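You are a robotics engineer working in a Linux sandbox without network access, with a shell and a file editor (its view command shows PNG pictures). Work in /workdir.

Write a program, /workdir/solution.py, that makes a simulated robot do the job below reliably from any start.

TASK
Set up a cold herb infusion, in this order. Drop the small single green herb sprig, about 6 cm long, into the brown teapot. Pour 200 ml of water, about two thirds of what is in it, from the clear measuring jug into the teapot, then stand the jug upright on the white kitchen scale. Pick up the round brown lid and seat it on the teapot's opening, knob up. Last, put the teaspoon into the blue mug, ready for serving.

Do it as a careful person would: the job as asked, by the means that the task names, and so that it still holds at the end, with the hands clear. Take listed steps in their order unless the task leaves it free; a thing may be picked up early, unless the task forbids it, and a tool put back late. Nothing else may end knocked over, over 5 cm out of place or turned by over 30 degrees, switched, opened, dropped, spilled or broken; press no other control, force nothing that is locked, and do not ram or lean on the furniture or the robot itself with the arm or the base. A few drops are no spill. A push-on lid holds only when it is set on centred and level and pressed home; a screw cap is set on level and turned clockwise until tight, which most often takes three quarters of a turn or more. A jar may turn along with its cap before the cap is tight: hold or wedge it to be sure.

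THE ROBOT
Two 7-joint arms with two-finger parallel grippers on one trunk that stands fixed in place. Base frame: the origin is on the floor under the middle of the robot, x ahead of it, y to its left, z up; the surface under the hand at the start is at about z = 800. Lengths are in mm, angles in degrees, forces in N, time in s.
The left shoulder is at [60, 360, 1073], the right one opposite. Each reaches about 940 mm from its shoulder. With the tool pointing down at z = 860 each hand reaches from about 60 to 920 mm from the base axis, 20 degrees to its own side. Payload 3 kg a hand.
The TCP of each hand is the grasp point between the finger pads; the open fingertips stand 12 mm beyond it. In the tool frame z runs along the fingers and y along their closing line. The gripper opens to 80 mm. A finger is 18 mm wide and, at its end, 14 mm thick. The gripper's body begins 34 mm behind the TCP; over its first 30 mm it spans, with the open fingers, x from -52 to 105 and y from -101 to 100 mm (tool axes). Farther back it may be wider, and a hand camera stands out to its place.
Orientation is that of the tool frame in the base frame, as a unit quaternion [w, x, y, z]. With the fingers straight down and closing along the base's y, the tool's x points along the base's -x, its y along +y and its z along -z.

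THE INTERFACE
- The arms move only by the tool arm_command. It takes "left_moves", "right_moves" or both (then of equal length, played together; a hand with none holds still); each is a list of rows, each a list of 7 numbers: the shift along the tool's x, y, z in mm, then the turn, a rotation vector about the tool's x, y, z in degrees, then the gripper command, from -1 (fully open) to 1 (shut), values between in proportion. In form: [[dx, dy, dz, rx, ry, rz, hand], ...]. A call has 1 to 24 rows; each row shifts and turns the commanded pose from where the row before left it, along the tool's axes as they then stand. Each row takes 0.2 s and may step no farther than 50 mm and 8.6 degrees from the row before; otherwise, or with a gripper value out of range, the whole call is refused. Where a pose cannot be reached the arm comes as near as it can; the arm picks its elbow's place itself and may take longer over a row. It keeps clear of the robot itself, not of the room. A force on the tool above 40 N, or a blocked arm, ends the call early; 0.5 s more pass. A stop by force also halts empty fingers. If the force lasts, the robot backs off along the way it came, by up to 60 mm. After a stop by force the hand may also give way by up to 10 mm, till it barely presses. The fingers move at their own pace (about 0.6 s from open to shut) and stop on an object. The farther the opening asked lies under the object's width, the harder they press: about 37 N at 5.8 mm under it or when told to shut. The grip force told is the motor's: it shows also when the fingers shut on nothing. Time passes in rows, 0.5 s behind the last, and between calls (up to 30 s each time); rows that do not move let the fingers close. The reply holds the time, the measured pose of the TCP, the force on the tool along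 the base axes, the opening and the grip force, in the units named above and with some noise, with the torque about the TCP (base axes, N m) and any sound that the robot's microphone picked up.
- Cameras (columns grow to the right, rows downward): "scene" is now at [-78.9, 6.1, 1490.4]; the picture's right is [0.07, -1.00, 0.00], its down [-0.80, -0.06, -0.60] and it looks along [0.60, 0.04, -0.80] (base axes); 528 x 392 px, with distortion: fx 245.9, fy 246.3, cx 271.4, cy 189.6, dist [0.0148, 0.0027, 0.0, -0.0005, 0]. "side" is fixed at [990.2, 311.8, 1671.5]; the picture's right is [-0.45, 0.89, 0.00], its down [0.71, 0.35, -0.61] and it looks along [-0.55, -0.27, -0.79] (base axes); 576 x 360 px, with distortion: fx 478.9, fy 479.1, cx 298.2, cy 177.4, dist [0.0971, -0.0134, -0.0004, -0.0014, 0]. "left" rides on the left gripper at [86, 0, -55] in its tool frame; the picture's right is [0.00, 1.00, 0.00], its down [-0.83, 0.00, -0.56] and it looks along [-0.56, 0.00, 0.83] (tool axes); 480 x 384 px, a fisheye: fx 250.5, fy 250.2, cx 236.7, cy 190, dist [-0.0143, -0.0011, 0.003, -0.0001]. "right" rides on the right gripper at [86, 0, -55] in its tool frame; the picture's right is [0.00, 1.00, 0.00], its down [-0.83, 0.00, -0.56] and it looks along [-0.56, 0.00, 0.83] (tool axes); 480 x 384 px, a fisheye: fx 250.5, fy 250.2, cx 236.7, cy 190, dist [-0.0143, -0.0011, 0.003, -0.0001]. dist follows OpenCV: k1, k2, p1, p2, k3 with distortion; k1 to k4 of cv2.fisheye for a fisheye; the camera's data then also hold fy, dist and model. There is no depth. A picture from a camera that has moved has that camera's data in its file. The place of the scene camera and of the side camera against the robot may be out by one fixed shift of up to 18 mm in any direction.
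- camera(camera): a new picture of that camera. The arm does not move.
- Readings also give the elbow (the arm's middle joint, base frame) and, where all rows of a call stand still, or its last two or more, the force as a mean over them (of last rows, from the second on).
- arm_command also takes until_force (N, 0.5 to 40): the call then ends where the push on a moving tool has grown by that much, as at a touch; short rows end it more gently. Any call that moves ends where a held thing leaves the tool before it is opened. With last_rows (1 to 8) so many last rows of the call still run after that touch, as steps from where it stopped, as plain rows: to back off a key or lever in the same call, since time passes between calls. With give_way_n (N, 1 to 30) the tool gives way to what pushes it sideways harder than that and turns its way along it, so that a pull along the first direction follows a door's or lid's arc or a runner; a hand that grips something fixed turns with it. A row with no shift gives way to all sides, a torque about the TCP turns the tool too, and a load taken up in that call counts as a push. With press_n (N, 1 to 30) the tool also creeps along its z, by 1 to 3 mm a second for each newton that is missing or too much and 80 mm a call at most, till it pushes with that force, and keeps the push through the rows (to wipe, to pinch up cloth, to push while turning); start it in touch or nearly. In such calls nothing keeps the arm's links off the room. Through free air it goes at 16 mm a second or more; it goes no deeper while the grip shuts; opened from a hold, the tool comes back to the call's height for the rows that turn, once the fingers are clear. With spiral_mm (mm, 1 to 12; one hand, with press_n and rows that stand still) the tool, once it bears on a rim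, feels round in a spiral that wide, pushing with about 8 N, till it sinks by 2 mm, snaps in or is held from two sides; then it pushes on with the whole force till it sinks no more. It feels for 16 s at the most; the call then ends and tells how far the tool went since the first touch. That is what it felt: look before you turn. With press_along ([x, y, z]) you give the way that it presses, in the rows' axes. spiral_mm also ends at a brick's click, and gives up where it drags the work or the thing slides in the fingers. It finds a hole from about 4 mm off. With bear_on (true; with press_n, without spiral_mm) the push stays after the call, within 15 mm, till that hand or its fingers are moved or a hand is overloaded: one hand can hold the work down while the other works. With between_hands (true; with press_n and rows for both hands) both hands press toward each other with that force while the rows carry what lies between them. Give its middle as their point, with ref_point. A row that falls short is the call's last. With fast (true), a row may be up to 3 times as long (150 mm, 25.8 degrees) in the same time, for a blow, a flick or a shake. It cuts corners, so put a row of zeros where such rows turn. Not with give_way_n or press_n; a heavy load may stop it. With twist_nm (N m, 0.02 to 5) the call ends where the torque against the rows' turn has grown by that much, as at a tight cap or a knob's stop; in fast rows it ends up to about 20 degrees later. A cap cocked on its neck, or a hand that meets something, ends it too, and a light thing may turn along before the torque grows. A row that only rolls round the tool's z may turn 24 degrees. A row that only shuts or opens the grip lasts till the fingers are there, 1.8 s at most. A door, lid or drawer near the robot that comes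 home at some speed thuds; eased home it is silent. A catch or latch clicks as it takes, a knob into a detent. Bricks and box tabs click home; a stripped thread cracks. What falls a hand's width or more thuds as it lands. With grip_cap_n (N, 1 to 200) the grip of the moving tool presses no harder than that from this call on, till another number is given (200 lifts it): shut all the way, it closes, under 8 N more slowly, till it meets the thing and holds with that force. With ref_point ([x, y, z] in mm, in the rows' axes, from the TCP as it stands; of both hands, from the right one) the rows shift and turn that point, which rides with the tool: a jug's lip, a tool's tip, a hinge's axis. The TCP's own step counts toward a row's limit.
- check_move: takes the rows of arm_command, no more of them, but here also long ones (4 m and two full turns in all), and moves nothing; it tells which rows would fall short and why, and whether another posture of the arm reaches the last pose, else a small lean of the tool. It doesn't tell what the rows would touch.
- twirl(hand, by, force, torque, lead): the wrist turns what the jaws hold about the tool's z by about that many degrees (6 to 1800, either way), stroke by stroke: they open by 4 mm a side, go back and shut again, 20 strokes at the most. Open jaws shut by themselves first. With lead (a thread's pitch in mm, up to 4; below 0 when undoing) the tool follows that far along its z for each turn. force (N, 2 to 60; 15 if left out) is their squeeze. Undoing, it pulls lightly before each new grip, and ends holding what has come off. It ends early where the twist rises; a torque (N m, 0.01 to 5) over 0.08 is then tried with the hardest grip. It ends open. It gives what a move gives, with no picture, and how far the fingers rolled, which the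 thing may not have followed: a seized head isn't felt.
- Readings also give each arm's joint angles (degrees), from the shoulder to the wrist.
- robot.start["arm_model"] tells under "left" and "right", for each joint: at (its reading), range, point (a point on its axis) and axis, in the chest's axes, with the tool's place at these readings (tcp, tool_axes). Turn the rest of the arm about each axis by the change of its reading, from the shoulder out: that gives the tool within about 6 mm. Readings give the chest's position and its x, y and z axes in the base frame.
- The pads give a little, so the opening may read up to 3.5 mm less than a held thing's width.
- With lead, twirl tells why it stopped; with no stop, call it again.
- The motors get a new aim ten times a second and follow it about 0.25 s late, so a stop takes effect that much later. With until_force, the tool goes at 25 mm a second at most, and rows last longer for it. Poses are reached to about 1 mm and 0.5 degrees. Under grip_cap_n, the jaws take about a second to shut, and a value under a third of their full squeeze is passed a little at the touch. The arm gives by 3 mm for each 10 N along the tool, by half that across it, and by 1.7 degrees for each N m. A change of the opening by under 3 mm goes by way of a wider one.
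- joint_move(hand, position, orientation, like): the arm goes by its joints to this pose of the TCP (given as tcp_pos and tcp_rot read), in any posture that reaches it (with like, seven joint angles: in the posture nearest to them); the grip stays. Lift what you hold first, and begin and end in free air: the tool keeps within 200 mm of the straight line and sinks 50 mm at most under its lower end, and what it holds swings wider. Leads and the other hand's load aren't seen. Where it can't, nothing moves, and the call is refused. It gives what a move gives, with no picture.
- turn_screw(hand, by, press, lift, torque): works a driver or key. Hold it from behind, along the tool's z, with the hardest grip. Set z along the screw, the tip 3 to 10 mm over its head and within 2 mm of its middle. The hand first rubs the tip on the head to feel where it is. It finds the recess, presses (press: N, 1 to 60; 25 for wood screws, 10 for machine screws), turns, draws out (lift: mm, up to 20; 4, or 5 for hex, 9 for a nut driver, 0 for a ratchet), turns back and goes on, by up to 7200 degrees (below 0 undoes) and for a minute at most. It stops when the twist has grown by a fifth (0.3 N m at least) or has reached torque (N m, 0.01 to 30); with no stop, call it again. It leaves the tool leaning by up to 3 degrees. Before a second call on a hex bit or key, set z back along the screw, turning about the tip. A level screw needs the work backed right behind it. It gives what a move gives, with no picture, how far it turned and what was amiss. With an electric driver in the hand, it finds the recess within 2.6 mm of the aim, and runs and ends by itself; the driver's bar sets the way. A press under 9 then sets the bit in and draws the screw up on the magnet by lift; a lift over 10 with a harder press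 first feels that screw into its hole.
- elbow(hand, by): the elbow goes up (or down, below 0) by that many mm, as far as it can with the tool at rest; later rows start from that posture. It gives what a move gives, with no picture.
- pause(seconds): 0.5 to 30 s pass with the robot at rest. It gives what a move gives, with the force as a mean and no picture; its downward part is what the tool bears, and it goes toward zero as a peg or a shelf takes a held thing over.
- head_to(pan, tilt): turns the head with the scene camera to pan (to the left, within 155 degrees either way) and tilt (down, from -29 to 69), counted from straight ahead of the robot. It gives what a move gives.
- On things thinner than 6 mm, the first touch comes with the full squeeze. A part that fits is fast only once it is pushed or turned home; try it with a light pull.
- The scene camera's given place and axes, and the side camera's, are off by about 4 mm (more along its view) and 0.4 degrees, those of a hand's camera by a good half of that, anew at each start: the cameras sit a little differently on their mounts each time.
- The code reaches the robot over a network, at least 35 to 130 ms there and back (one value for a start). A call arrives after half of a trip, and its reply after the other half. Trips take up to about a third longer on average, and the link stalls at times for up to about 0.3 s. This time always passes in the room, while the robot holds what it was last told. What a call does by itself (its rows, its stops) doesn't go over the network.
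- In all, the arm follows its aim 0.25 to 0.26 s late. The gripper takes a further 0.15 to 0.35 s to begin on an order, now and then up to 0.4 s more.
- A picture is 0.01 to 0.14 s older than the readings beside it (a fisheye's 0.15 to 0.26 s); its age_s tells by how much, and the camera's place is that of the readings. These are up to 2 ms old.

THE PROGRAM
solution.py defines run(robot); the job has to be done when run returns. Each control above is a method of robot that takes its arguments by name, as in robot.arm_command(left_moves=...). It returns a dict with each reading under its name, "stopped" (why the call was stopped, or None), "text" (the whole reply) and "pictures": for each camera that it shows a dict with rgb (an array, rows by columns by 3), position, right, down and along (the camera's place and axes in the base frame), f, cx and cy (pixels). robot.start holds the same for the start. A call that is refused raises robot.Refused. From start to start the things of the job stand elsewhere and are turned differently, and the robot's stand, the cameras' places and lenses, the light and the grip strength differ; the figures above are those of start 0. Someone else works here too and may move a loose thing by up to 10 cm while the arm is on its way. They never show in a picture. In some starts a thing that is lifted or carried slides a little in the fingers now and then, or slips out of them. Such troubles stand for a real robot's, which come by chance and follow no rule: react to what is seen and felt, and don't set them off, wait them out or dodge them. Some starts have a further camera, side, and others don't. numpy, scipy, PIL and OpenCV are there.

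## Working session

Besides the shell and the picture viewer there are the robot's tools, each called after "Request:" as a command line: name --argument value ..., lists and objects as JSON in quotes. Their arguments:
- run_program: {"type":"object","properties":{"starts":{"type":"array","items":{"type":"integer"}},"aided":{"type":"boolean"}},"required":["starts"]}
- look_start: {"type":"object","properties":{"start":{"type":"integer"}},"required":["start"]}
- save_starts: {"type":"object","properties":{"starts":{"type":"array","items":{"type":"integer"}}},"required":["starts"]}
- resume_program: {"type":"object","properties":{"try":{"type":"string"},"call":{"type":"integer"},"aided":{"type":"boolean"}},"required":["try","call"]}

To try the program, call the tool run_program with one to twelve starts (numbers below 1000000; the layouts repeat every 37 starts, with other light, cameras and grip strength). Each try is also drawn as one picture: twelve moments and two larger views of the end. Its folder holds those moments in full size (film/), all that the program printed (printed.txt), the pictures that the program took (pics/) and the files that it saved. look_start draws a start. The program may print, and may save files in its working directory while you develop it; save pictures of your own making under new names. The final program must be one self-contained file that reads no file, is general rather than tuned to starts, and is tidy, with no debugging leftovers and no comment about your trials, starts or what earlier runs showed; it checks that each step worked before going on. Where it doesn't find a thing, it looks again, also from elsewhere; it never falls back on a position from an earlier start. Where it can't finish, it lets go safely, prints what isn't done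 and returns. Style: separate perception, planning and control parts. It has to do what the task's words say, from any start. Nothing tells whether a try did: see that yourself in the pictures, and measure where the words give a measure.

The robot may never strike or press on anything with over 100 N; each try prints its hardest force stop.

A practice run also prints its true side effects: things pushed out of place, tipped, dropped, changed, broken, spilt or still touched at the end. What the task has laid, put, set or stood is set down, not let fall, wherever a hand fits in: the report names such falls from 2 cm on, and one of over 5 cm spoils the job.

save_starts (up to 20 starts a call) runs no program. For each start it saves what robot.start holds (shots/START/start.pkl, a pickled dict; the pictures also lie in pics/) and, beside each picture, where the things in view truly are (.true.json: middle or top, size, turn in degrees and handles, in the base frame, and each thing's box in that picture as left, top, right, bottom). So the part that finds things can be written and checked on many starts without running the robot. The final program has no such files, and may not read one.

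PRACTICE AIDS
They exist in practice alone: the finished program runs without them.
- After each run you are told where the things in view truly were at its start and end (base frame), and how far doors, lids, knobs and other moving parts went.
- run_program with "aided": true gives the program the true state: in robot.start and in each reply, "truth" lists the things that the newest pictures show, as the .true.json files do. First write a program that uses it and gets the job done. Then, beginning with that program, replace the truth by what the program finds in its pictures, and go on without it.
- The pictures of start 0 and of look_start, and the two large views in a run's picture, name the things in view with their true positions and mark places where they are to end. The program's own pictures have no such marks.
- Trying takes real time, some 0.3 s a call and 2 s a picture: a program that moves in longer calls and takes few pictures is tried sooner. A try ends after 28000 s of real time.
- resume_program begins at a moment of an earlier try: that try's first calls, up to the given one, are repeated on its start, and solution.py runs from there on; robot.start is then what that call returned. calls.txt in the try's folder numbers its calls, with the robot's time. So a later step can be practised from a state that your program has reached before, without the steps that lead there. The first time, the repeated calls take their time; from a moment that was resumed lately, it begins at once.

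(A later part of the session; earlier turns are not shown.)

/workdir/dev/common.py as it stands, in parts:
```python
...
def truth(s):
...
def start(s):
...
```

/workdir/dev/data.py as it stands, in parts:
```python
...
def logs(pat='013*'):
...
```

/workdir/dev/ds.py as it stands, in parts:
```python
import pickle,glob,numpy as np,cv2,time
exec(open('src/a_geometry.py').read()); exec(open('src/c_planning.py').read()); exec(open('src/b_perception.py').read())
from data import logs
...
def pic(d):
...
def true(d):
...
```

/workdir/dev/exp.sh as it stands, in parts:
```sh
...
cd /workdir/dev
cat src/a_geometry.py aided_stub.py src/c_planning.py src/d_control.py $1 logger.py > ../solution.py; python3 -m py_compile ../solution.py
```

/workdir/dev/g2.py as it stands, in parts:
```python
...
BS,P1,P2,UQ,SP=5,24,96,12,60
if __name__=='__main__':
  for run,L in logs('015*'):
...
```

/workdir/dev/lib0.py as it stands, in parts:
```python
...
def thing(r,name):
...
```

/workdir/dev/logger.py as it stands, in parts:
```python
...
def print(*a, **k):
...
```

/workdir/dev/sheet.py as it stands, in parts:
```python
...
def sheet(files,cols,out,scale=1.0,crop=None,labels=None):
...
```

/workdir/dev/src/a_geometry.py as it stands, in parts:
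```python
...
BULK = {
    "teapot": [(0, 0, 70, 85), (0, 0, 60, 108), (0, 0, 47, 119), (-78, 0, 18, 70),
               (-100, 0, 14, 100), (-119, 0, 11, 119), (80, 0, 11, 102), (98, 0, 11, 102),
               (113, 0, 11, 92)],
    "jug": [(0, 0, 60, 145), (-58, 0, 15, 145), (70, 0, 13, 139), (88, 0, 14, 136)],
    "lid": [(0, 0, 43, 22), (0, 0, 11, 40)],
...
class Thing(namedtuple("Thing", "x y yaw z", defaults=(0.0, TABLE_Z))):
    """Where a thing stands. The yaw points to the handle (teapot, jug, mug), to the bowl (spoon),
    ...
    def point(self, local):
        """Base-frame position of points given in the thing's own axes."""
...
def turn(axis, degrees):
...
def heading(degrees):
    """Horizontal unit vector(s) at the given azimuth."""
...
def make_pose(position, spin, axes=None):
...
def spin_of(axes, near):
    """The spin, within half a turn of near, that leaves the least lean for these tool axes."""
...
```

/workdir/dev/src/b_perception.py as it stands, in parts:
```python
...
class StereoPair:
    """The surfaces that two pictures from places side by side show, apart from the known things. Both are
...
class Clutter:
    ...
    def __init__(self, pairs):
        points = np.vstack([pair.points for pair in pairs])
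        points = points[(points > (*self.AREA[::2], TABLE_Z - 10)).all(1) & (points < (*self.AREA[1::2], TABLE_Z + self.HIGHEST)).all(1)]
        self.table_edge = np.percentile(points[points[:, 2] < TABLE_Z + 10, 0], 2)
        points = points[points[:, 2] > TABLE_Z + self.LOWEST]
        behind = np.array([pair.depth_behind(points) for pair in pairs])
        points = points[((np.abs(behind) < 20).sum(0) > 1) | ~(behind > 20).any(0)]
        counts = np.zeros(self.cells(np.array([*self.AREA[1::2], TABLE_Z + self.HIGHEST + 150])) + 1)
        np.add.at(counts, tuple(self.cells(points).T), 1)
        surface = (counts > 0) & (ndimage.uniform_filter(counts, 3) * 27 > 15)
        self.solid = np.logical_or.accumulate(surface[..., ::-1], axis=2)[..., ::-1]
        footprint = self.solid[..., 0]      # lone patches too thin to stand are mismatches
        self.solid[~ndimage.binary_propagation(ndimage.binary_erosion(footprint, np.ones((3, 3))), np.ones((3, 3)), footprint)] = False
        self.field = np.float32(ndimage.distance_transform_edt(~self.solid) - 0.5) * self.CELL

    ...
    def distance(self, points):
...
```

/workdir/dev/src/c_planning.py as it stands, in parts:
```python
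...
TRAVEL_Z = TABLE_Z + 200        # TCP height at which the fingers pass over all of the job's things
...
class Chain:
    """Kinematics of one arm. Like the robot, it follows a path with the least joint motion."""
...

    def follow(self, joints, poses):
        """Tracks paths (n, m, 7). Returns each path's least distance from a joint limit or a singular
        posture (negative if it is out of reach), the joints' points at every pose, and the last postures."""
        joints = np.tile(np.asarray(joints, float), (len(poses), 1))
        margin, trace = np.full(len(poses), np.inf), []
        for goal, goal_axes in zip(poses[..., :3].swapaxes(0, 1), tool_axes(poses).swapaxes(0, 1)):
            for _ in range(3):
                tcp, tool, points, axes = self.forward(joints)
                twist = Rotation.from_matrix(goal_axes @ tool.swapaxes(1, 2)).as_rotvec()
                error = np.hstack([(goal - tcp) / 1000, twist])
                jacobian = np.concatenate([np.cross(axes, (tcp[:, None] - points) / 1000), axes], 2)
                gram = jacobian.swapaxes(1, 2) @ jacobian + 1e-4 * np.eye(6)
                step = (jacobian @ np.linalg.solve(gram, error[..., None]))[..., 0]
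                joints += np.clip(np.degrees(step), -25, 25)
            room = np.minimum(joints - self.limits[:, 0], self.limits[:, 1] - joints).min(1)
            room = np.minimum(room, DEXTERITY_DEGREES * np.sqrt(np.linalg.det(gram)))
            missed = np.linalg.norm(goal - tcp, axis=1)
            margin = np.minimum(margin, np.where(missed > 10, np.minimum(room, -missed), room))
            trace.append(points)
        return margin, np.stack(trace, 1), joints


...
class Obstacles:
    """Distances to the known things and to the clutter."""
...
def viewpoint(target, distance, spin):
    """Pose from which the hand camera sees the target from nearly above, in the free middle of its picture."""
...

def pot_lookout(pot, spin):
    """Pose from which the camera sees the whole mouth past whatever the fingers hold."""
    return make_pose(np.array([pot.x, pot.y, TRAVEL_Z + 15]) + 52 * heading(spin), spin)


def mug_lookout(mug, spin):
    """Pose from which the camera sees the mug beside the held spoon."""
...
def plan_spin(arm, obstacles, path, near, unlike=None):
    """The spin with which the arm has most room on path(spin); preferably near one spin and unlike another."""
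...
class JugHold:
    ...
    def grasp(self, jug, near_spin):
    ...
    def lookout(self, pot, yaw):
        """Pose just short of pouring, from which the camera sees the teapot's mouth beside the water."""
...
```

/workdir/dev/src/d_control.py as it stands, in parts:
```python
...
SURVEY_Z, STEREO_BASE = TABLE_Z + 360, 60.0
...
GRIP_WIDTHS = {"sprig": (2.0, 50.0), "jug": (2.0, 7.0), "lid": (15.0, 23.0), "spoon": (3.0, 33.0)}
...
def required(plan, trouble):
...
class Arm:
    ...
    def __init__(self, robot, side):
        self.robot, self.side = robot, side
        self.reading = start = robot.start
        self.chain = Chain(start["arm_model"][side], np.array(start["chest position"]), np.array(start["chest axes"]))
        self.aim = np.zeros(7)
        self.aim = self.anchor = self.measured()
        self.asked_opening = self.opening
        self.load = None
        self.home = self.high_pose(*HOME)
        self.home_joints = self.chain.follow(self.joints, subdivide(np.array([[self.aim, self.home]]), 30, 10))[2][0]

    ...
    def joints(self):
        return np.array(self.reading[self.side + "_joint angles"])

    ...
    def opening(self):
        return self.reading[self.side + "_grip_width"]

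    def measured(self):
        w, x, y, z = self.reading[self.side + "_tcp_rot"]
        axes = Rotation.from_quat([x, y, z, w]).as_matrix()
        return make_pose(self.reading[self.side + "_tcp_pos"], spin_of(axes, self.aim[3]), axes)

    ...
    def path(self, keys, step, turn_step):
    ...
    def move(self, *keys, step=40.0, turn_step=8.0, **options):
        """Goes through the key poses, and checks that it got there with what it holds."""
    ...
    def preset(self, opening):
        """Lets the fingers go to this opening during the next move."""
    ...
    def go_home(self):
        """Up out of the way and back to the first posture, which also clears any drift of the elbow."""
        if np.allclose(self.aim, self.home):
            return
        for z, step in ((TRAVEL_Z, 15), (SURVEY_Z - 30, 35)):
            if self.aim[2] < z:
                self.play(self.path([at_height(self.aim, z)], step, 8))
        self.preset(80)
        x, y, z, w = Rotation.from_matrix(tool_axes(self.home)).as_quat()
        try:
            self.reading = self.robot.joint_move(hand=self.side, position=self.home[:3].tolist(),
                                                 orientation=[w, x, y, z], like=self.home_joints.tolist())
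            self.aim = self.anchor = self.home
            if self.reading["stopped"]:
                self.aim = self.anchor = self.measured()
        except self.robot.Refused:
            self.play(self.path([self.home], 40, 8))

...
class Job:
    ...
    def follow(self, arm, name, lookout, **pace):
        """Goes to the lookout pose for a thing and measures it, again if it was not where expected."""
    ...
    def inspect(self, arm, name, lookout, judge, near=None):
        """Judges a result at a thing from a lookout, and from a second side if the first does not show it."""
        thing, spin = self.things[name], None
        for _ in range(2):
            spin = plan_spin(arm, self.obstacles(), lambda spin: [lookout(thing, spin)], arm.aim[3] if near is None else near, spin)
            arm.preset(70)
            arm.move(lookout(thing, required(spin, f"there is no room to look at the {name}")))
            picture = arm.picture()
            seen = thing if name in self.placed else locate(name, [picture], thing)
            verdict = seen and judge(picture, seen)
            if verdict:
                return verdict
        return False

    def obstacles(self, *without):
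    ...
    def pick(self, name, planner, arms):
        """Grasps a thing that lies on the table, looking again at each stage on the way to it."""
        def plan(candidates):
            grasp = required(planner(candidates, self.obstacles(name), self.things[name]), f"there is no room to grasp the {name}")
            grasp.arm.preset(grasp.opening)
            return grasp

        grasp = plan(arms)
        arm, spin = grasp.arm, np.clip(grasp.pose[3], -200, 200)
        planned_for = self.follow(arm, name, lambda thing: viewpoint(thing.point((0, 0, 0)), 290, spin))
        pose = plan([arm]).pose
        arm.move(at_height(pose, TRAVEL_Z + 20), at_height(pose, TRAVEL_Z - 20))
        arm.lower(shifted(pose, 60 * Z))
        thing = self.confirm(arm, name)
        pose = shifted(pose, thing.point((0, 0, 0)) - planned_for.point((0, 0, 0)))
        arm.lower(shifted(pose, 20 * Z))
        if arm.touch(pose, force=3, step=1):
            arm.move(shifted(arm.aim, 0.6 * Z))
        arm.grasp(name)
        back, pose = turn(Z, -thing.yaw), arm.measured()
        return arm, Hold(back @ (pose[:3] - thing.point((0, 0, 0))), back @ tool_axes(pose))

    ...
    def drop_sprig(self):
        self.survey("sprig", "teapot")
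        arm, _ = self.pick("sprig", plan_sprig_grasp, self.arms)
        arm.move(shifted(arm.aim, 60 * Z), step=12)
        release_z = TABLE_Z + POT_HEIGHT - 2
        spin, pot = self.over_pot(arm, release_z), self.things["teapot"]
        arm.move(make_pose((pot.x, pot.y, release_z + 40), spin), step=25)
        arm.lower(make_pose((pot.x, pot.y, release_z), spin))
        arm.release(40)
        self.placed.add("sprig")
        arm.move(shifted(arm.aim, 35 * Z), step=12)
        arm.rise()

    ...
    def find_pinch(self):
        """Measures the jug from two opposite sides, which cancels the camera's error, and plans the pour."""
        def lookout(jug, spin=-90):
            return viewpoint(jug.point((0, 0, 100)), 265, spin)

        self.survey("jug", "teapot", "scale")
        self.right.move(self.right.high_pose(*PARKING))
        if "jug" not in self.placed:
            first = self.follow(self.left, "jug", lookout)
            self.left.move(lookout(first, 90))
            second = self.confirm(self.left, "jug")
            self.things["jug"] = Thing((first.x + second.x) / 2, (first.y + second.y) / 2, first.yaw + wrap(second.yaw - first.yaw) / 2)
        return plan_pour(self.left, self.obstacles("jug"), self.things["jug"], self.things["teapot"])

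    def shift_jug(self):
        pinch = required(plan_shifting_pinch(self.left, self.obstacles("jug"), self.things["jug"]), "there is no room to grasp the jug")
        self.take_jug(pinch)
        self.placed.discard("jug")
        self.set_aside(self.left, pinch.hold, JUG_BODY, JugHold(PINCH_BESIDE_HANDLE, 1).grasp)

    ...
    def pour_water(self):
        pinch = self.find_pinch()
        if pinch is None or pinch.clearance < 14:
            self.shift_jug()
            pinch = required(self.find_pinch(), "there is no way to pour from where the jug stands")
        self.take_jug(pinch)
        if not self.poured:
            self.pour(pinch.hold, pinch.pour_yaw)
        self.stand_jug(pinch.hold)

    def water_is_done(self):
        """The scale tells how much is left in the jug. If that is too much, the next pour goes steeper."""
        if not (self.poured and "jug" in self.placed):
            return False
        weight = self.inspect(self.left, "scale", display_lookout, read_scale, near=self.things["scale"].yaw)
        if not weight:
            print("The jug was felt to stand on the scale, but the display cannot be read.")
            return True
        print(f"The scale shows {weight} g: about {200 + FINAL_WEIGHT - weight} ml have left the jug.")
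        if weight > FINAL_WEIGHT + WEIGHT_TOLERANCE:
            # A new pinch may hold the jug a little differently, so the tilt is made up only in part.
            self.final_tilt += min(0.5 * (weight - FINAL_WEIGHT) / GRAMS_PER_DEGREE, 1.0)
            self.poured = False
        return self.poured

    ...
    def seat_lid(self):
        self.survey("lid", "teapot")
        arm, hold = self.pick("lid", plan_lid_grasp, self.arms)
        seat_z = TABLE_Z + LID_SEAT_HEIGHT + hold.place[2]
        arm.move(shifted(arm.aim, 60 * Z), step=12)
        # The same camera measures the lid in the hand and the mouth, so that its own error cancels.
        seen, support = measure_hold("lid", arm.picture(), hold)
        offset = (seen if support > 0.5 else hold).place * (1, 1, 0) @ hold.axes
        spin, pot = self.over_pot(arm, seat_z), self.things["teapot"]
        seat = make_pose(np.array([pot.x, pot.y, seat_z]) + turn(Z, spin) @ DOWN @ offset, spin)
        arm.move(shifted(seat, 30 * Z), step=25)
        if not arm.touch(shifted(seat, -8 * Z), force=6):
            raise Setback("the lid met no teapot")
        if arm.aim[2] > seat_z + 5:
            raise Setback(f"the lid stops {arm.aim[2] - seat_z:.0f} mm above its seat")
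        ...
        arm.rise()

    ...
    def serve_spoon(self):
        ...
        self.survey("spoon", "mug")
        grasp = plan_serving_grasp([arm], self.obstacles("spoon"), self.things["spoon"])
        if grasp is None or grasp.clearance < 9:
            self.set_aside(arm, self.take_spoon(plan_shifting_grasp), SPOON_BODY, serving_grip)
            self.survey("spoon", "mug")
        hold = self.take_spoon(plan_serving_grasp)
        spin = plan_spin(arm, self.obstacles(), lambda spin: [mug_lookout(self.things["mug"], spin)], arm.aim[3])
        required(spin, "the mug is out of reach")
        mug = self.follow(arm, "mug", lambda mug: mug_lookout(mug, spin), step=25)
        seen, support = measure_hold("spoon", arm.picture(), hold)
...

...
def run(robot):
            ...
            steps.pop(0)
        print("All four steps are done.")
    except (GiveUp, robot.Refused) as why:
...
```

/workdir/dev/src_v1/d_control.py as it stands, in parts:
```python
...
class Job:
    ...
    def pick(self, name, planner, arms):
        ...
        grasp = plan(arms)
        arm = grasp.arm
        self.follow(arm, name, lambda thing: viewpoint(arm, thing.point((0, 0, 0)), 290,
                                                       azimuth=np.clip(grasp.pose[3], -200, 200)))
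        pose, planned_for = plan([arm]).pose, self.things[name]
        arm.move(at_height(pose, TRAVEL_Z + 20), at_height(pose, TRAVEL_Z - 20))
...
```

Request:
run_program --starts '[3,29]' --aided true

```text
start 3: the program crashed; ended at 31 s after 28 calls; force stops 0; side effects: none; picture: runs/016_start3/film.png
truly, at the start (base frame, mm): marjoram sprig middle [468.0, 238.0, 806.0], turned -51.0 degrees; teapot middle [696.0, 0.0, 859.0], turned 0.0 degrees; measuring jug middle [663.0, 209.0, 872.0], turned -8.0 degrees; kitchen scale pan top [578.0, 400.0, 818.0], turned -90.0 degrees; teapot lid middle [495.0, -33.0, 820.0], turned -179.0 degrees; teaspoon middle [660.0, -194.0, 807.0], turned -115.0 degrees; mug middle [523.0, -233.0, 847.0], turned 119.0 degrees; kitchen scale tare button middle [474.0, 345.0, 819.0], slid to -0.0 (shut 0.0, open 2.0); kitchen scale middle [560.0, 400.0, 809.0], turned -90.0 degrees; bottle cap middle [758.0, 405.0, 913.0], turned 3.0 degrees; lemon sign middle [844.0, 260.0, 928.0], turned -84.0 degrees
truly, at the end (base frame, mm): marjoram sprig middle [468.0, 238.0, 806.0], turned -51.0 degrees; teapot middle [696.0, 0.0, 859.0], turned 0.0 degrees; measuring jug middle [663.0, 209.0, 872.0], turned -8.0 degrees; kitchen scale pan top [578.0, 400.0, 818.0], turned -90.0 degrees; teapot lid middle [495.0, -33.0, 820.0], turned -179.0 degrees; teaspoon middle [660.0, -194.0, 807.0], turned -115.0 degrees; mug middle [523.0, -233.0, 847.0], turned 119.0 degrees; kitchen scale tare button middle [474.0, 345.0, 819.0], slid to -0.0 (shut 0.0, open 2.0); kitchen scale middle [560.0, 400.0, 809.0], turned -90.0 degrees; bottle cap middle [758.0, 405.0, 913.0], turned 3.0 degrees; flour scoop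 middle [610.0, -455.0, 821.0], turned 174.0 degrees; dropper cap middle [755.0, 447.0, 875.0], turned -117.0 degrees; dropper cap middle [783.0, 472.0, 875.0], turned -134.0 degrees; dropper cap middle [795.0, 430.0, 875.0], turned 73.0 degrees; bottle cap middle [803.0, 349.0, 913.0], turned 162.0 degrees; bottle cap middle [797.0, 391.0, 894.0], turned 108.0 degrees
truly, parts that move: kitchen scale tare button slides from 0 (shut) to 2 (open) mm: -0 at the start, -0 to -0 on the way, -0 at the end; rose jar clasp turns from 184 (shut) to 9 (open) degrees: 9 at the start, 9 to 9 on the way, 9 at the end; chamomile jar clasp turns from 184 (shut) to 9 (open) degrees: 9 at the start, 9 to 9 on the way, 9 at the end; rose jar lid turns from 0 (shut) to 221 (open) degrees: 221 at the start, 221 to 221 on the way, 221 at the end

Traceback (most recent call last):
  File "solution.py", line 1568, in run
    try: _run(spy)
         ~~~~^^^^^
  File "solution.py", line 1524, in run
    job.accomplish(*steps[0][1:])
    ~~~~~~~~~~~~~~^^^^^^^^^^^^^^^
  File "solution.py", line 1509, in accomplish
    self.guarded(step)
    ~~~~~~~~~~~~^^^^^^
  File "solution.py", line 1499, in guarded
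    return action()
  File "solution.py", line 1313, in drop_sprig
    self.survey("sprig", "teapot")
    ~~~~~~~~~~~^^^^^^^^^^^^^^^^^^^
  File "solution.py", line 1215, in survey
    self.clutter = Clutter([StereoPair(*pair, self.things) for pair in zip(pictures[::2], pictures[1::2])])
                            ~~~~~~~~~~^^^^^^^^^^^^^^^^^^^^
  File "solution.py", line 484, in __init__
    shift[(shift < 4) | ~usable[0] | ~usable[1][rows, np.maximum(columns - np.int32(shift), 0)]] = np.nan
                                      ~~~~~~~~~^^^^^^^^^^^^^^^^^^^^^^^^^^^^^^^^^^^^^^^^^^^^^^^^
IndexError: index 760 is out of bounds for axis 1 with size 760

start 29: the program crashed; ended at 34 s after 28 calls; force stops 0; side effects: none; picture: runs/016_start29/film.png
truly, at the start (base frame, mm): marjoram sprig middle [355.0, 164.0, 806.0], turned -136.0 degrees; teapot middle [596.0, 50.0, 859.0], turned 0.0 degrees; measuring jug middle [587.0, 258.0, 872.0], turned 17.0 degrees; kitchen scale pan top [478.0, 450.0, 818.0], turned -90.0 degrees; teapot lid middle [384.0, 36.0, 820.0], turned -149.0 degrees; teaspoon middle [466.0, -163.0, 807.0], turned 46.0 degrees; mug middle [575.0, -293.0, 847.0], turned -12.0 degrees; lemon sign middle [744.0, 310.0, 928.0], turned -84.0 degrees; rose jar clasp middle [704.0, 212.0, 910.0], turned to 9.0 degrees (shut 184.0, open 9.0); rose sign middle [783.0, 223.0, 929.0], turned -90.0 degrees; bottle cap middle [703.0, 399.0, 913.0], turned 162.0 degrees; bottle cap middle [657.0, 455.0, 913.0], turned 3.0 degrees; bottle cap middle [697.0, 441.0, 894.0], turned 108.0 degrees; ramekin middle [710.0, -200.0, 823.0], turned -90.0 degrees; dropper cap middle [655.0, 497.0, 875.0], turned -117.0 degrees; dropper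 cap middle [745.0, 398.0, 875.0], turned 160.0 degrees
truly, at the end (base frame, mm): marjoram sprig middle [355.0, 164.0, 806.0], turned -136.0 degrees; teapot middle [596.0, 50.0, 859.0], turned 0.0 degrees; measuring jug middle [587.0, 258.0, 872.0], turned 17.0 degrees; kitchen scale pan top [478.0, 450.0, 818.0], turned -90.0 degrees; teapot lid middle [384.0, 36.0, 820.0], turned -149.0 degrees; teaspoon middle [466.0, -163.0, 807.0], turned 46.0 degrees; mug middle [575.0, -293.0, 847.0], turned -12.0 degrees; bottle cap middle [657.0, 455.0, 913.0], turned 3.0 degrees; dropper cap middle [655.0, 497.0, 875.0], turned -117.0 degrees; bottle cap middle [703.0, 399.0, 913.0], turned 162.0 degrees; bottle cap middle [697.0, 441.0, 894.0], turned 108.0 degrees; lemon sign middle [744.0, 310.0, 928.0], turned -84.0 degrees; dropper cap middle [695.0, 480.0, 875.0], turned 73.0 degrees; dropper cap middle [683.0, 523.0, 875.0], turned -134.0 degrees; flour scoop middle [510.0, -405.0, 821.0], turned 174.0 degrees; oil bottle middle [657.0, 455.0, 863.0], turned 3.0 degrees
truly, parts that move: rose jar clasp turns from 184 (shut) to 9 (open) degrees: 9 at the start, 9 to 9 on the way, 9 at the end; kitchen scale tare button slides from 0 (shut) to 2 (open) mm: -0 at the start, -0 to -0 on the way, -0 at the end; chamomile jar clasp turns from 184 (shut) to 9 (open) degrees: 9 at the start, 9 to 9 on the way, 9 at the end; rose jar lid turns from 0 (shut) to 221 (open) degrees: 221 at the start, 221 to 221 on the way, 221 at the end

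Traceback (most recent call last):
  File "solution.py", line 1568, in run
    try: _run(spy)
         ~~~~^^^^^
  File "solution.py", line 1524, in run
    job.accomplish(*steps[0][1:])
    ~~~~~~~~~~~~~~^^^^^^^^^^^^^^^
  File "solution.py", line 1509, in accomplish
    self.guarded(step)
    ~~~~~~~~~~~~^^^^^^
  File "solution.py", line 1499, in guarded
    return action()
  File "solution.py", line 1313, in drop_sprig
    self.survey("sprig", "teapot")
    ~~~~~~~~~~~^^^^^^^^^^^^^^^^^^^
  File "solution.py", line 1215, in survey
    self.clutter = Clutter([StereoPair(*pair, self.things) for pair in zip(pictures[::2], pictures[1::2])])
                            ~~~~~~~~~~^^^^^^^^^^^^^^^^^^^^
  File "solution.py", line 484, in __init__
    shift[(shift < 4) | ~usable[0] | ~usable[1][rows, np.maximum(columns - np.int32(shift), 0)]] = np.nan
                                      ~~~~~~~~~^^^^^^^^^^^^^^^^^^^^^^^^^^^^^^^^^^^^^^^^^^^^^^^^
IndexError: index 760 is out of bounds for axis 1 with size 760
```

```bash
cd /workdir/dev; sed -i 's/np.maximum(columns - np.int32(shift), 0)/np.clip(columns - np.int32(shift), 0, columns)/' src/b_perception.py; python3 g4.py '016*'; cp v.png v2.png; cat > g1.py <<'E'
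exec(open('ds.py').read())
import sys
for run,L in logs(sys.argv[1]):
    sheet([L[int(i)]['rgb'] for i in sys.argv[2:]],4,'v.png'); break
E
python3 g1.py '016_start29' 1 3 5 7; python3 - <<'E'
import cv2,numpy as np
a=cv2.imread('/workdir/dev/v2.png');b=cv2.imread('/workdir/dev/v.png');b=cv2.resize(b,(a.shape[1],b.shape[0]*a.shape[1]//b.shape[1]));cv2.imwrite('/workdir/dev/v.png',np.vstack([a,b]))
E
cat common.py
```

```text
016_start29 5.1 325
016_start3 4.6 419
import json, pickle, glob, os, numpy as np
def truth(s):
    out={}
    for f in sorted(glob.glob(f'/workdir/shots/{s}/pics/*.true.json')):
        for t in json.load(open(f))['things']:
            out.setdefault(t['name'],t)
    return out
def start(s):
    return pickle.load(open(f'/workdir/shots/{s}/start.pkl','rb'))
```

View /workdir/dev/v.png

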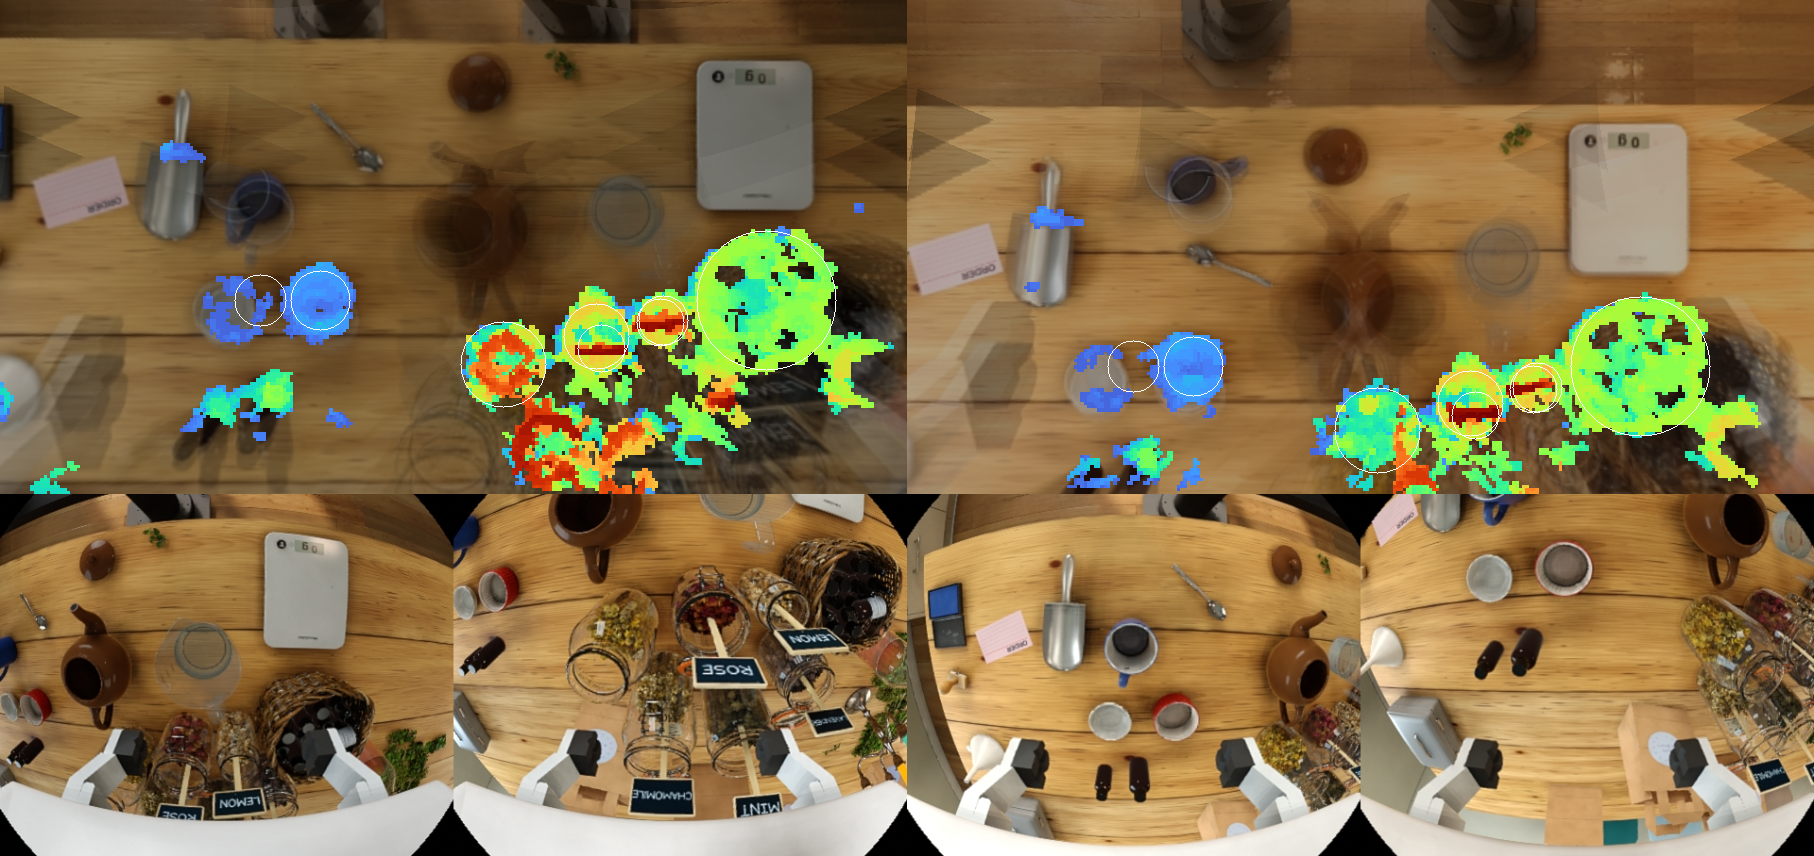

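```bash
cd /workdir/dev; cat > mock.py <<'E'
import sys,pickle,os,copy,multiprocessing as mp
os.environ['OMP_NUM_THREADS']='1';os.environ['OPENBLAS_NUM_THREADS']='1'
exec(open('ds.py').read()); exec(open('src/d_control.py').read())
from common import truth,start
if not os.path.exists('cl.pkl'):
    run_,L=next(logs('016_start29')); Ps=[pic(d) for d in L[:8]]; T=true(L[7]); C=Clutter([StereoPair(a,b,T) for a,b in zip(Ps[::2],Ps[1::2])]); pickle.dump((C.__dict__,tuple(T['scale'])),open('cl.pkl','wb'))
CD,CS=pickle.load(open('cl.pkl','rb')); RealClutter=Clutter
def things_of(t):
    def th(n,off=0,dy=0,key='centre'):
        x=t[n];p=np.array(x[key][:2])+off*heading(x['yaw']+dy)[:2];return Thing(p[0],p[1],x['yaw']+dy)
    return dict(teapot=th('teapot',3.5),jug=th('measuring jug',-14.5),lid=th('teapot lid'),mug=th('mug',-19),scale=th('kitchen scale pan',-18,90,'top'),sprig=th('marjoram sprig'),spoon=th('teaspoon'))
class Robot:
    class Refused(Exception): pass
    def __init__(s,n):
        s.start=st=start(n); s.T=things_of(truth(n)); s.r=dict(st,stopped=None); s.held={}; s.calls=0; s.minm=99
        s.ch={k:Chain(st['arm_model'][k],np.array(st['chest position']),np.array(st['chest axes'])) for k in('left','right')}
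    def pose(s,k):
        w,x,y,z=s.r[k+'_tcp_rot']; return np.array(s.r[k+'_tcp_pos'],float),Rotation.from_quat([x,y,z,w]).as_matrix()
    def put(s,k,p,A):
        x,y,z,w=Rotation.from_matrix(A).as_quat(); s.r[k+'_tcp_pos']=list(p); s.r[k+'_tcp_rot']=[w,x,y,z]
    def arm_command(s,left_moves=None,right_moves=None,until_force=None):
        s.calls+=1; k='left' if left_moves else 'right'; rows=np.array(left_moves or right_moves); p,A=s.pose(k); P=[]; s.r=dict(s.r,stopped=None)
        assert len(rows)<=24 and np.linalg.norm(rows[:,:3],axis=1).max()<=50 and np.linalg.norm(rows[:,3:6],axis=1).max()<=8.6,rows
        for r in rows: p=p+A@r[:3]; A=A@Rotation.from_rotvec(r[3:6],degrees=True).as_matrix(); P.append(make_pose(p,spin_of(A,0),A))
        m,_,j=s.ch[k].follow(s.r[k+'_joint angles'],np.array([P])); s.r[k+'_joint angles']=list(j[0]); s.put(k,p,A)
        if m[0]<0.5: print('LIMIT',round(m[0]),[f.name for f in __import__('traceback').extract_stack()[-6:-1]])
        w=(1-rows[-1,6])*40
        if w==0:
            if k not in s.held:
                n=min(GRIP_WIDTHS,key=lambda n:np.linalg.norm(s.T[n].point((50,0,114) if n=='jug' else (0,0,10))-p)); t=s.T[n]; s.held[k]=n,A.T@(t.point((0,0,0))-p),A.T@turn(Z,t.yaw)
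            w={'sprig':10,'jug':4,'lid':18,'spoon':6}[s.held[k][0]]
        elif k in s.held:
            n,o,B=s.held.pop(k); q=p+A@o; B=A@B; s.T[n]=Thing(q[0],q[1],np.degrees(np.arctan2(B[1,0],B[0,0])))
        s.r[k+'_grip_width']=w
        if until_force and sys._getframe(2).f_code.co_name=='touch' and len(rows)<24: s.r['stopped']='touch'
        return s.r
    def pause(s,seconds): s.calls+=1; s.r=dict(s.r,stopped=None); return s.r
    def camera(s,camera): s.calls+=1; return dict(pictures={camera:None})
    def joint_move(s,hand,position,orientation,like):
        s.r=dict(s.r,stopped=None); s.r[hand+'_tcp_pos']=position; s.r[hand+'_tcp_rot']=orientation; s.r[hand+'_joint angles']=like; return s.r
def one(n):
    global print,locate,Picture,StereoPair,Clutter,measure_hold,sprig_is_in,mouth_is_shut,spoon_is_in,read_scale
    out=[]; print=lambda *a:out.append(' '.join(map(str,a)))
    n,seed=n; R=Robot(n); Picture=lambda *a:None; StereoPair=lambda *a:None; sc=R.T['scale']
    if seed:
        rng=np.random.default_rng([n,seed]); cl0=RealClutter.__new__(RealClutter); cl0.__dict__.update(CD); o=np.array([sc.x-CS[0],sc.y-CS[1]]); cl0.AREA=tuple(np.array(RealClutter.AREA)+np.repeat(o,2))
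        for name in MOVE:
            for _ in range(50):
                t=R.T[name]; d=rng.uniform(40,100)*heading(rng.uniform(0,360)); t=Thing(t.x+d[0],t.y+d[1],t.yaw+rng.uniform(-20,20)); B=np.array(BULK[name],float); c=t.point(B[:,:3]*(1,1,0)+5*Z)
                if (Obstacles(R.T,cl0,[name]).distance(c)-B[:,2]).min()>5 and (c[:,0]-B[:,2]).min()>CD['table_edge']+o[0]: R.T[name]=t; break
    locate=lambda name,p,near=None:R.T[name]
    def Clutter(p):
        c=RealClutter.__new__(RealClutter); c.__dict__.update(CD); o=np.array([sc.x-CS[0],sc.y-CS[1]]); c.AREA=tuple(np.array(RealClutter.AREA)+np.repeat(o,2)); c.table_edge+=o[0]; return c
    measure_hold=lambda n,p,h:(h,1); sprig_is_in=mouth_is_shut=spoon_is_in=lambda *a:True; read_scale=lambda *a:260
    saved={}
    def wrapf(name,show):
        f=saved[name]=globals()[name]
        def g(*a,**k):
            t0=time.time(); r=f(*a,**k); print(name[5:9],show(r) if r is not None else None,*(['%.0fs'%(time.time()-t0)]*(time.time()-t0>8))); return r
        globals()[name]=g
    for nm in('plan_pour','plan_shifting_pinch','plan_sprig_grasp','plan_lid_grasp','plan_serving_grasp','plan_shifting_grasp'): wrapf(nm,lambda r:'%.0f'%r.clearance)
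    try: run(R)
    except Exception: print(__import__('traceback').format_exc()[-700:])
    globals().update(saved)
    o=[x for i,x in enumerate(out) if not(i and x==out[i-1]) and not x.startswith(('The scale shows','All four'))]
    return '%2d/%d '%(n,seed)+'|'.join(o)[:600]
MOVE=os.environ.get('MOVE','sprig,lid,spoon,jug').split(',')
if __name__=='__main__':
    seed=int(sys.argv[1]); ns=[int(a) for a in sys.argv[2:]] or range(37)
    with mp.Pool(os.cpu_count()) as p:
        for r in p.imap(one,[(n,seed) for n in ns]): sys.stdout.write(r+'\n'); sys.stdout.flush()
E
nproc; time python3 mock.py 0
```

```text
2
 0/0 spri 30|pour 38|lid_ 25|serv 18
 1/0 spri 22|pour 38|lid_ 54|serv 48
 2/0 spri 19|pour 38|lid_ 60|serv 12
 3/0 spri 30|LIMIT -13 ['pour_water', 'find_pinch', 'survey', 'go_home', 'play']|pour 12|shif 82|pour 38|lid_ 26|LIMIT -14 ['guarded', 'serve_spoon', 'survey', 'go_home', 'play']|serv 13
 4/0 spri 41|pour 38|lid_ 36|serv 62
 5/0 spri 29|LIMIT -43 ['drop_sprig', 'pick', 'follow', 'move', 'play']|spri None|Setback: there is no room to grasp the sprig.|LIMIT -256 ['accomplish', 'guarded', 'recover', 'go_home', 'play']|pour 35|lid_ 22|serv 10
 6/0 spri 24|LIMIT -11 ['pour_water', 'find_pinch', 'survey', 'go_home', 'play']|pour 38|lid_ 58|serv 16
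 7/0 spri 27|LIMIT -14 ['pour_water', 'find_pinch', 'survey', 'go_home', 'play']|pour 38|lid_ 58|LIMIT -14 ['guarded', 'serve_spoon', 'survey', 'go_home', 'play']|serv 15
 8/0 spri 27|LIMIT -15 ['pour_water', 'find_pinch', 'survey', 'go_home', 'play']|pour 16|lid_ 26|serv 25
 9/0 spri 15|pour 38|lid_ 30|serv 22
10/0 spri 31|pour 38|lid_ 59|serv 62
11/0 spri 26|pour 38|lid_ 71|serv 72
12/0 spri 15|pour 38|lid_ 35|LIMIT -14 ['guarded', 'serve_spoon', 'survey', 'go_home', 'play']|serv 48|LIMIT -24 ['take_spoon', 'pick', 'follow', 'move', 'play']|serv None|Setback: there is no room to grasp the spoon.|LIMIT -26 ['accomplish', 'guarded', 'recover', 'go_home', 'play']|serv 48|LIMIT -24 ['take_spoon', 'pick', 'follow', 'move', 'play']|serv None|Setback: there is no room to grasp the spoon.|LIMIT -26 ['accomplish', 'guarded', 'recover', 'go_home', 'play']|serv 48|LIMIT -24 ['take_spoon', 'pick', 'follow', 'move', 'play']|serv None|Setback: there is no room to grasp the spoon.|LIMIT -26
13/0 spri 21|pour 38|lid_ 59|serv 62
14/0 spri 45|pour 38|lid_ 59|serv 7|shif 23|serv 50
15/0 spri 24|LIMIT -20 ['pour_water', 'find_pinch', 'survey', 'go_home', 'play']|pour 38|lid_ 28|serv 2|shif 13|serv 44
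16/0 spri 5|pour 38|lid_ 29|serv 10
17/0 spri 69|pour 24|lid_ 32|serv None|shif 17|serv 24
18/0 spri 23|pour 38|lid_ 58|serv 45
19/0 spri 31|pour 38|lid_ 24|serv 2|shif 16|serv 13
20/0 spri 51|pour 38|lid_ 34|serv 43
21/0 spri 22|pour 38|lid_ 59|serv 22
22/0 spri 46|pour 28|lid_ 33|serv 35
23/0 spri 26|pour 38|lid_ 56|serv 21
24/0 spri 58|pour 16|lid_ 55|serv 2|shif 12|serv 62
25/0 spri 10|pour 38|lid_ 44|serv 12
26/0 spri 40|pour 21|lid_ 58|serv 3|shif 43|serv 28
27/0 spri 41|LIMIT -64 ['drop_sprig', 'pick', 'follow', 'move', 'play']|spri None|Setback: there is no room to grasp the sprig.|LIMIT -123 ['accomplish', 'guarded', 'recover', 'go_home', 'play']|pour 35|lid_ 52|serv 6|shif 19|serv 20
28/0 spri 9|pour 38|lid_ 57|serv None|shif 14|serv 37
29/0 spri 28|pour 8|shif 81|pour 38|lid_ 34|serv 12|LIMIT -22 ['take_spoon', 'pick', 'follow', 'move', 'play']|serv None|Setback: there is no room to grasp the spoon.|LIMIT -25 ['accomplish', 'guarded', 'recover', 'go_home', 'play']|serv 12|LIMIT -22 ['take_spoon', 'pick', 'follow', 'move', 'play']|serv None|Setback: there is no room to grasp the spoon.|LIMIT -25 ['accomplish', 'guarded', 'recover', 'go_home', 'play']|serv 12|LIMIT -22 ['take_spoon', 'pick', 'follow', 'move', 'play']|serv None|Setback: there is no room to grasp the spoon.|LIMIT -25 ['accomplish', 'guarded', 'recover', 'go_home', 'p
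30/0 spri 40|pour 25|lid_ 65|serv 59
31/0 spri 20|pour 38|lid_ 31|LIMIT -14 ['guarded', 'serve_spoon', 'survey', 'go_home', 'play']|serv 27
32/0 spri 36|pour 38|lid_ 35|LIMIT -15 ['guarded', 'serve_spoon', 'survey', 'go_home', 'play']|serv None|shif 18|serv 47
33/0 spri 51|pour 38|lid_ 19|serv 52
34/0 spri 16|pour 18|lid_ 58|LIMIT -14 ['guarded', 'serve_spoon', 'survey', 'go_home', 'play']|serv 62|LIMIT -10 ['take_spoon', 'pick', 'follow', 'move', 'play']|serv None|Setback: there is no room to grasp the spoon.|LIMIT -14 ['accomplish', 'guarded', 'recover', 'go_home', 'play']|serv 62|LIMIT -12 ['take_spoon', 'pick', 'follow', 'move', 'play']|serv None|Setback: there is no room to grasp the spoon.|LIMIT -15 ['accomplish', 'guarded', 'recover', 'go_home', 'play']|serv 62|LIMIT -12 ['take_spoon', 'pick', 'follow', 'move', 'play']|serv None|Setback: there is no room to grasp the spoon.|LIMIT -15
35/0 spri 32|LIMIT -14 ['pour_water', 'find_pinch', 'survey', 'go_home', 'play']|pour 37|lid_ 54|LIMIT -14 ['guarded', 'serve_spoon', 'survey', 'go_home', 'play']|serv None|shif 13|serv 19|LIMIT -13 ['take_spoon', 'pick', 'follow', 'move', 'play']|serv None|Setback: there is no room to grasp the spoon.|LIMIT -14 ['accomplish', 'guarded', 'recover', 'go_home', 'play']|serv 19|LIMIT -13 ['take_spoon', 'pick', 'follow', 'move', 'play']|serv None|Setback: there is no room to grasp the spoon.|LIMIT -14 ['accomplish', 'guarded', 'recover', 'go_home', 'play']|serv 19|LIMIT -13 ['take_spoon', 'pick', 'foll
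36/0 spri 30|pour 38|lid_ 24|serv None|shif 38|serv 48
real	2m46.319s
user	5m0.494s
sys	0m3.051s
```

```bash
cd /workdir/dev; python3 - <<'E'
s=open('src/d_control.py').read()
def rep(a,b):
    global s
    assert s.count(a)==1,(s.count(a),a); s=s.replace(a,b)
rep('''        arm, spin = grasp.arm, np.clip(grasp.pose[3], -200, 200)
        planned_for = self.follow(arm, name, lambda thing: viewpoint(thing.point((0, 0, 0)), 290, spin))
''','''        arm = grasp.arm
        spin = self.spin_for(arm, name, table_lookout, near=grasp.pose[3])
        planned_for = self.follow(arm, name, lambda thing: table_lookout(thing, spin))
''')
rep('''    def follow(self''','''    def spin_for(self, arm, name, lookout, near, unlike=None):
        spin = plan_spin(arm, self.obstacles(), lambda spin: [lookout(self.things[name], spin)], near, unlike)
        return required(spin, f"there is no room to look at the {name}")

    def follow(self''')
rep('''            spin = plan_spin(arm, self.obstacles(), lambda spin: [lookout(thing, spin)], arm.aim[3] if near is None else near, spin)
            arm.preset(70)
            arm.move(lookout(thing, required(spin, f"there is no room to look at the {name}")))
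''','''            spin = self.spin_for(arm, name, lookout, arm.aim[3] if near is None else near, unlike=spin)
            arm.preset(70)
            arm.move(lookout(thing, spin))
''')
rep('''        spin = plan_spin(arm, self.obstacles(), lambda spin: [mug_lookout(self.things["mug"], spin)], arm.aim[3])
        required(spin, "the mug is out of reach")
''','''        spin = self.spin_for(arm, "mug", mug_lookout, near=arm.aim[3])
''')
rep('''        def lookout(jug, spin=-90):
            return viewpoint(jug.point((0, 0, 100)), 265, spin)

''','')
rep('''self.follow(self.left, "jug", lookout)
            self.left.move(lookout(first, 90))''','''self.follow(self.left, "jug", lambda jug: jug_lookout(jug, -90))
            self.left.move(jug_lookout(first, 90))''')
rep("pinch.clearance < 14","pinch.clearance < 15")
rep("(SURVEY_Z - 30, 35)","(TRAVEL_Z + 115, 35)")
open('src/d_control.py','w').write(s)
s=open('src/c_planning.py').read()
rep('''def pot_lookout(''','''def table_lookout(thing, spin):
    return viewpoint(thing.point((0, 0, 0)), 290, spin)


def jug_lookout(jug, spin):
    return viewpoint(jug.point((0, 0, 100)), 265, spin)


def pot_lookout(''')
open('src/c_planning.py','w').write(s)
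E
sed -i "s/if m\[0\]<0.5: print('LIMIT'/if m[0]<0.5 and sys._getframe(2).f_code.co_name!='go_home': print('LIMIT'/; s/\[:600\]/[:330]/" mock.py
python3 mock.py 0 5 12 27 29 34 35; python3 mock.py 1
```

```text
 5/0 spri 29|pour 35|lid_ 22|serv 10
12/0 spri 15|pour 38|lid_ 35|serv 48|LIMIT -2 ['serve_spoon', 'take_spoon', 'rise', 'move', 'play']
27/0 spri 41|pour 35|lid_ 52|serv 6|shif 19|serv 20
29/0 spri 28|pour 8|shif 81|pour 38|lid_ 34|serv 12
34/0 spri 16|pour 18|lid_ 58|serv 62
35/0 spri 32|pour 37|lid_ 54|serv None|shif 13|serv 19
 0/1 spri 6|pour 38|lid_ 24|serv None|shif 20|serv 28
 1/1 spri 35|pour 38|lid_ 49|serv 26
 2/1 spri 13|pour 28|lid_ 22|serv None|shif 11|serv 45
 3/1 spri 19|pour 16|lid_ 33|serv 2|shif 14|serv 28
 4/1 spri 27|pour 12|shif 72|pour 38|lid_ 21|serv 62
 5/1 spri 0|pour 38|lid_ 22|serv None|shif 12|serv 59
 6/1 spri 32|pour 23|lid_ 21|serv 5|shif 12|serv 42
 7/1 spri None|Setback: there is no room to grasp the sprig.|pour 38|lid_ 48|serv 62
 8/1 spri 36|pour 2|shif 47|pour 38|lid_ 16|serv 1|shif 30|serv 56
 9/1 spri 41|pour 38|lid_ 23|serv 16
10/1 spri 38|pour 38|lid_ 16|serv 54
11/1 spri 24|pour 38|lid_ 23|serv 40|serv 22
12/1 spri 2|pour 38|lid_ 54|serv 32
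13/1 spri 7|pour 38|lid_ 59|serv 16
14/1 spri 51|pour 38|lid_ 28|serv 25
15/1 spri None|Setback: there is no room to grasp the sprig.|pour 38|lid_ 25|serv None|shif 18|serv 36
16/1 spri 22|pour 38|lid_ 25|serv 15
17/1 spri 30|pour 25|lid_ 16|serv None|shif 11|serv 49
18/1 spri 28|pour 38|lid_ 21|serv 16
19/1 spri 44|pour 38|lid_ 31|serv None|shif 16|serv 14
20/1 spri 28|pour 38|lid_ 35|serv None|shif 15|serv 15
21/1 spri 4|pour 38|lid_ 12|serv 16
22/1 spri 9|pour 23|lid_ 15|serv 35
23/1 spri 8|pour 38|lid_ 18|serv 25
24/1 spri 30|pour 35|lid_ 17|serv 18
25/1 spri None|Setback: there is no room to grasp the sprig.|pour 35|lid_ 32|serv 7|shif 21|serv 54
26/1 spri None|Setback: there is no room to grasp the sprig.|pour 38|lid_ 22|serv 26
27/1 spri 9|pour 20|lid_ 18|serv None|shif 13|serv 62
28/1 spri None|Setback: there is no room to grasp the sprig.|pour 38|lid_ 12|serv 2|shif 12|serv 62
29/1 spri 5|pour 38|lid_ 5|serv 31
30/1 spri 20|pour 34|lid_ 28|serv 52
31/1 spri 63|pour 38|lid_ 21|serv None|shif 17|serv 15
32/1 spri 6|pour 38|lid_ 26|serv 21
33/1 spri 47|pour 32|lid_ 21|serv 12|serv None|Setback: there is no room to grasp the spoon.|serv 12|serv None|Setback: there is no room to grasp the spoon.|serv 12|serv None|Setback: there is no room to grasp the spoon.|serv 12|serv None|Setback: there is no room to grasp the spoon.|serv 12|serv None|Setback: there is no room to gra
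34/1 spri 21|pour 12|shif 52|LIMIT -5 ['guarded', 'pour_water', 'find_pinch', 'move', 'play']|pour 38|lid_ 51|serv 48
35/1 spri 30|pour 6|shif 60|pour 38|lid_ 21|serv None|shif 14|serv 17
36/1 spri None|Setback: there is no room to grasp the sprig.|pour 38|lid_ 7|serv None|shif 19|serv 57
```

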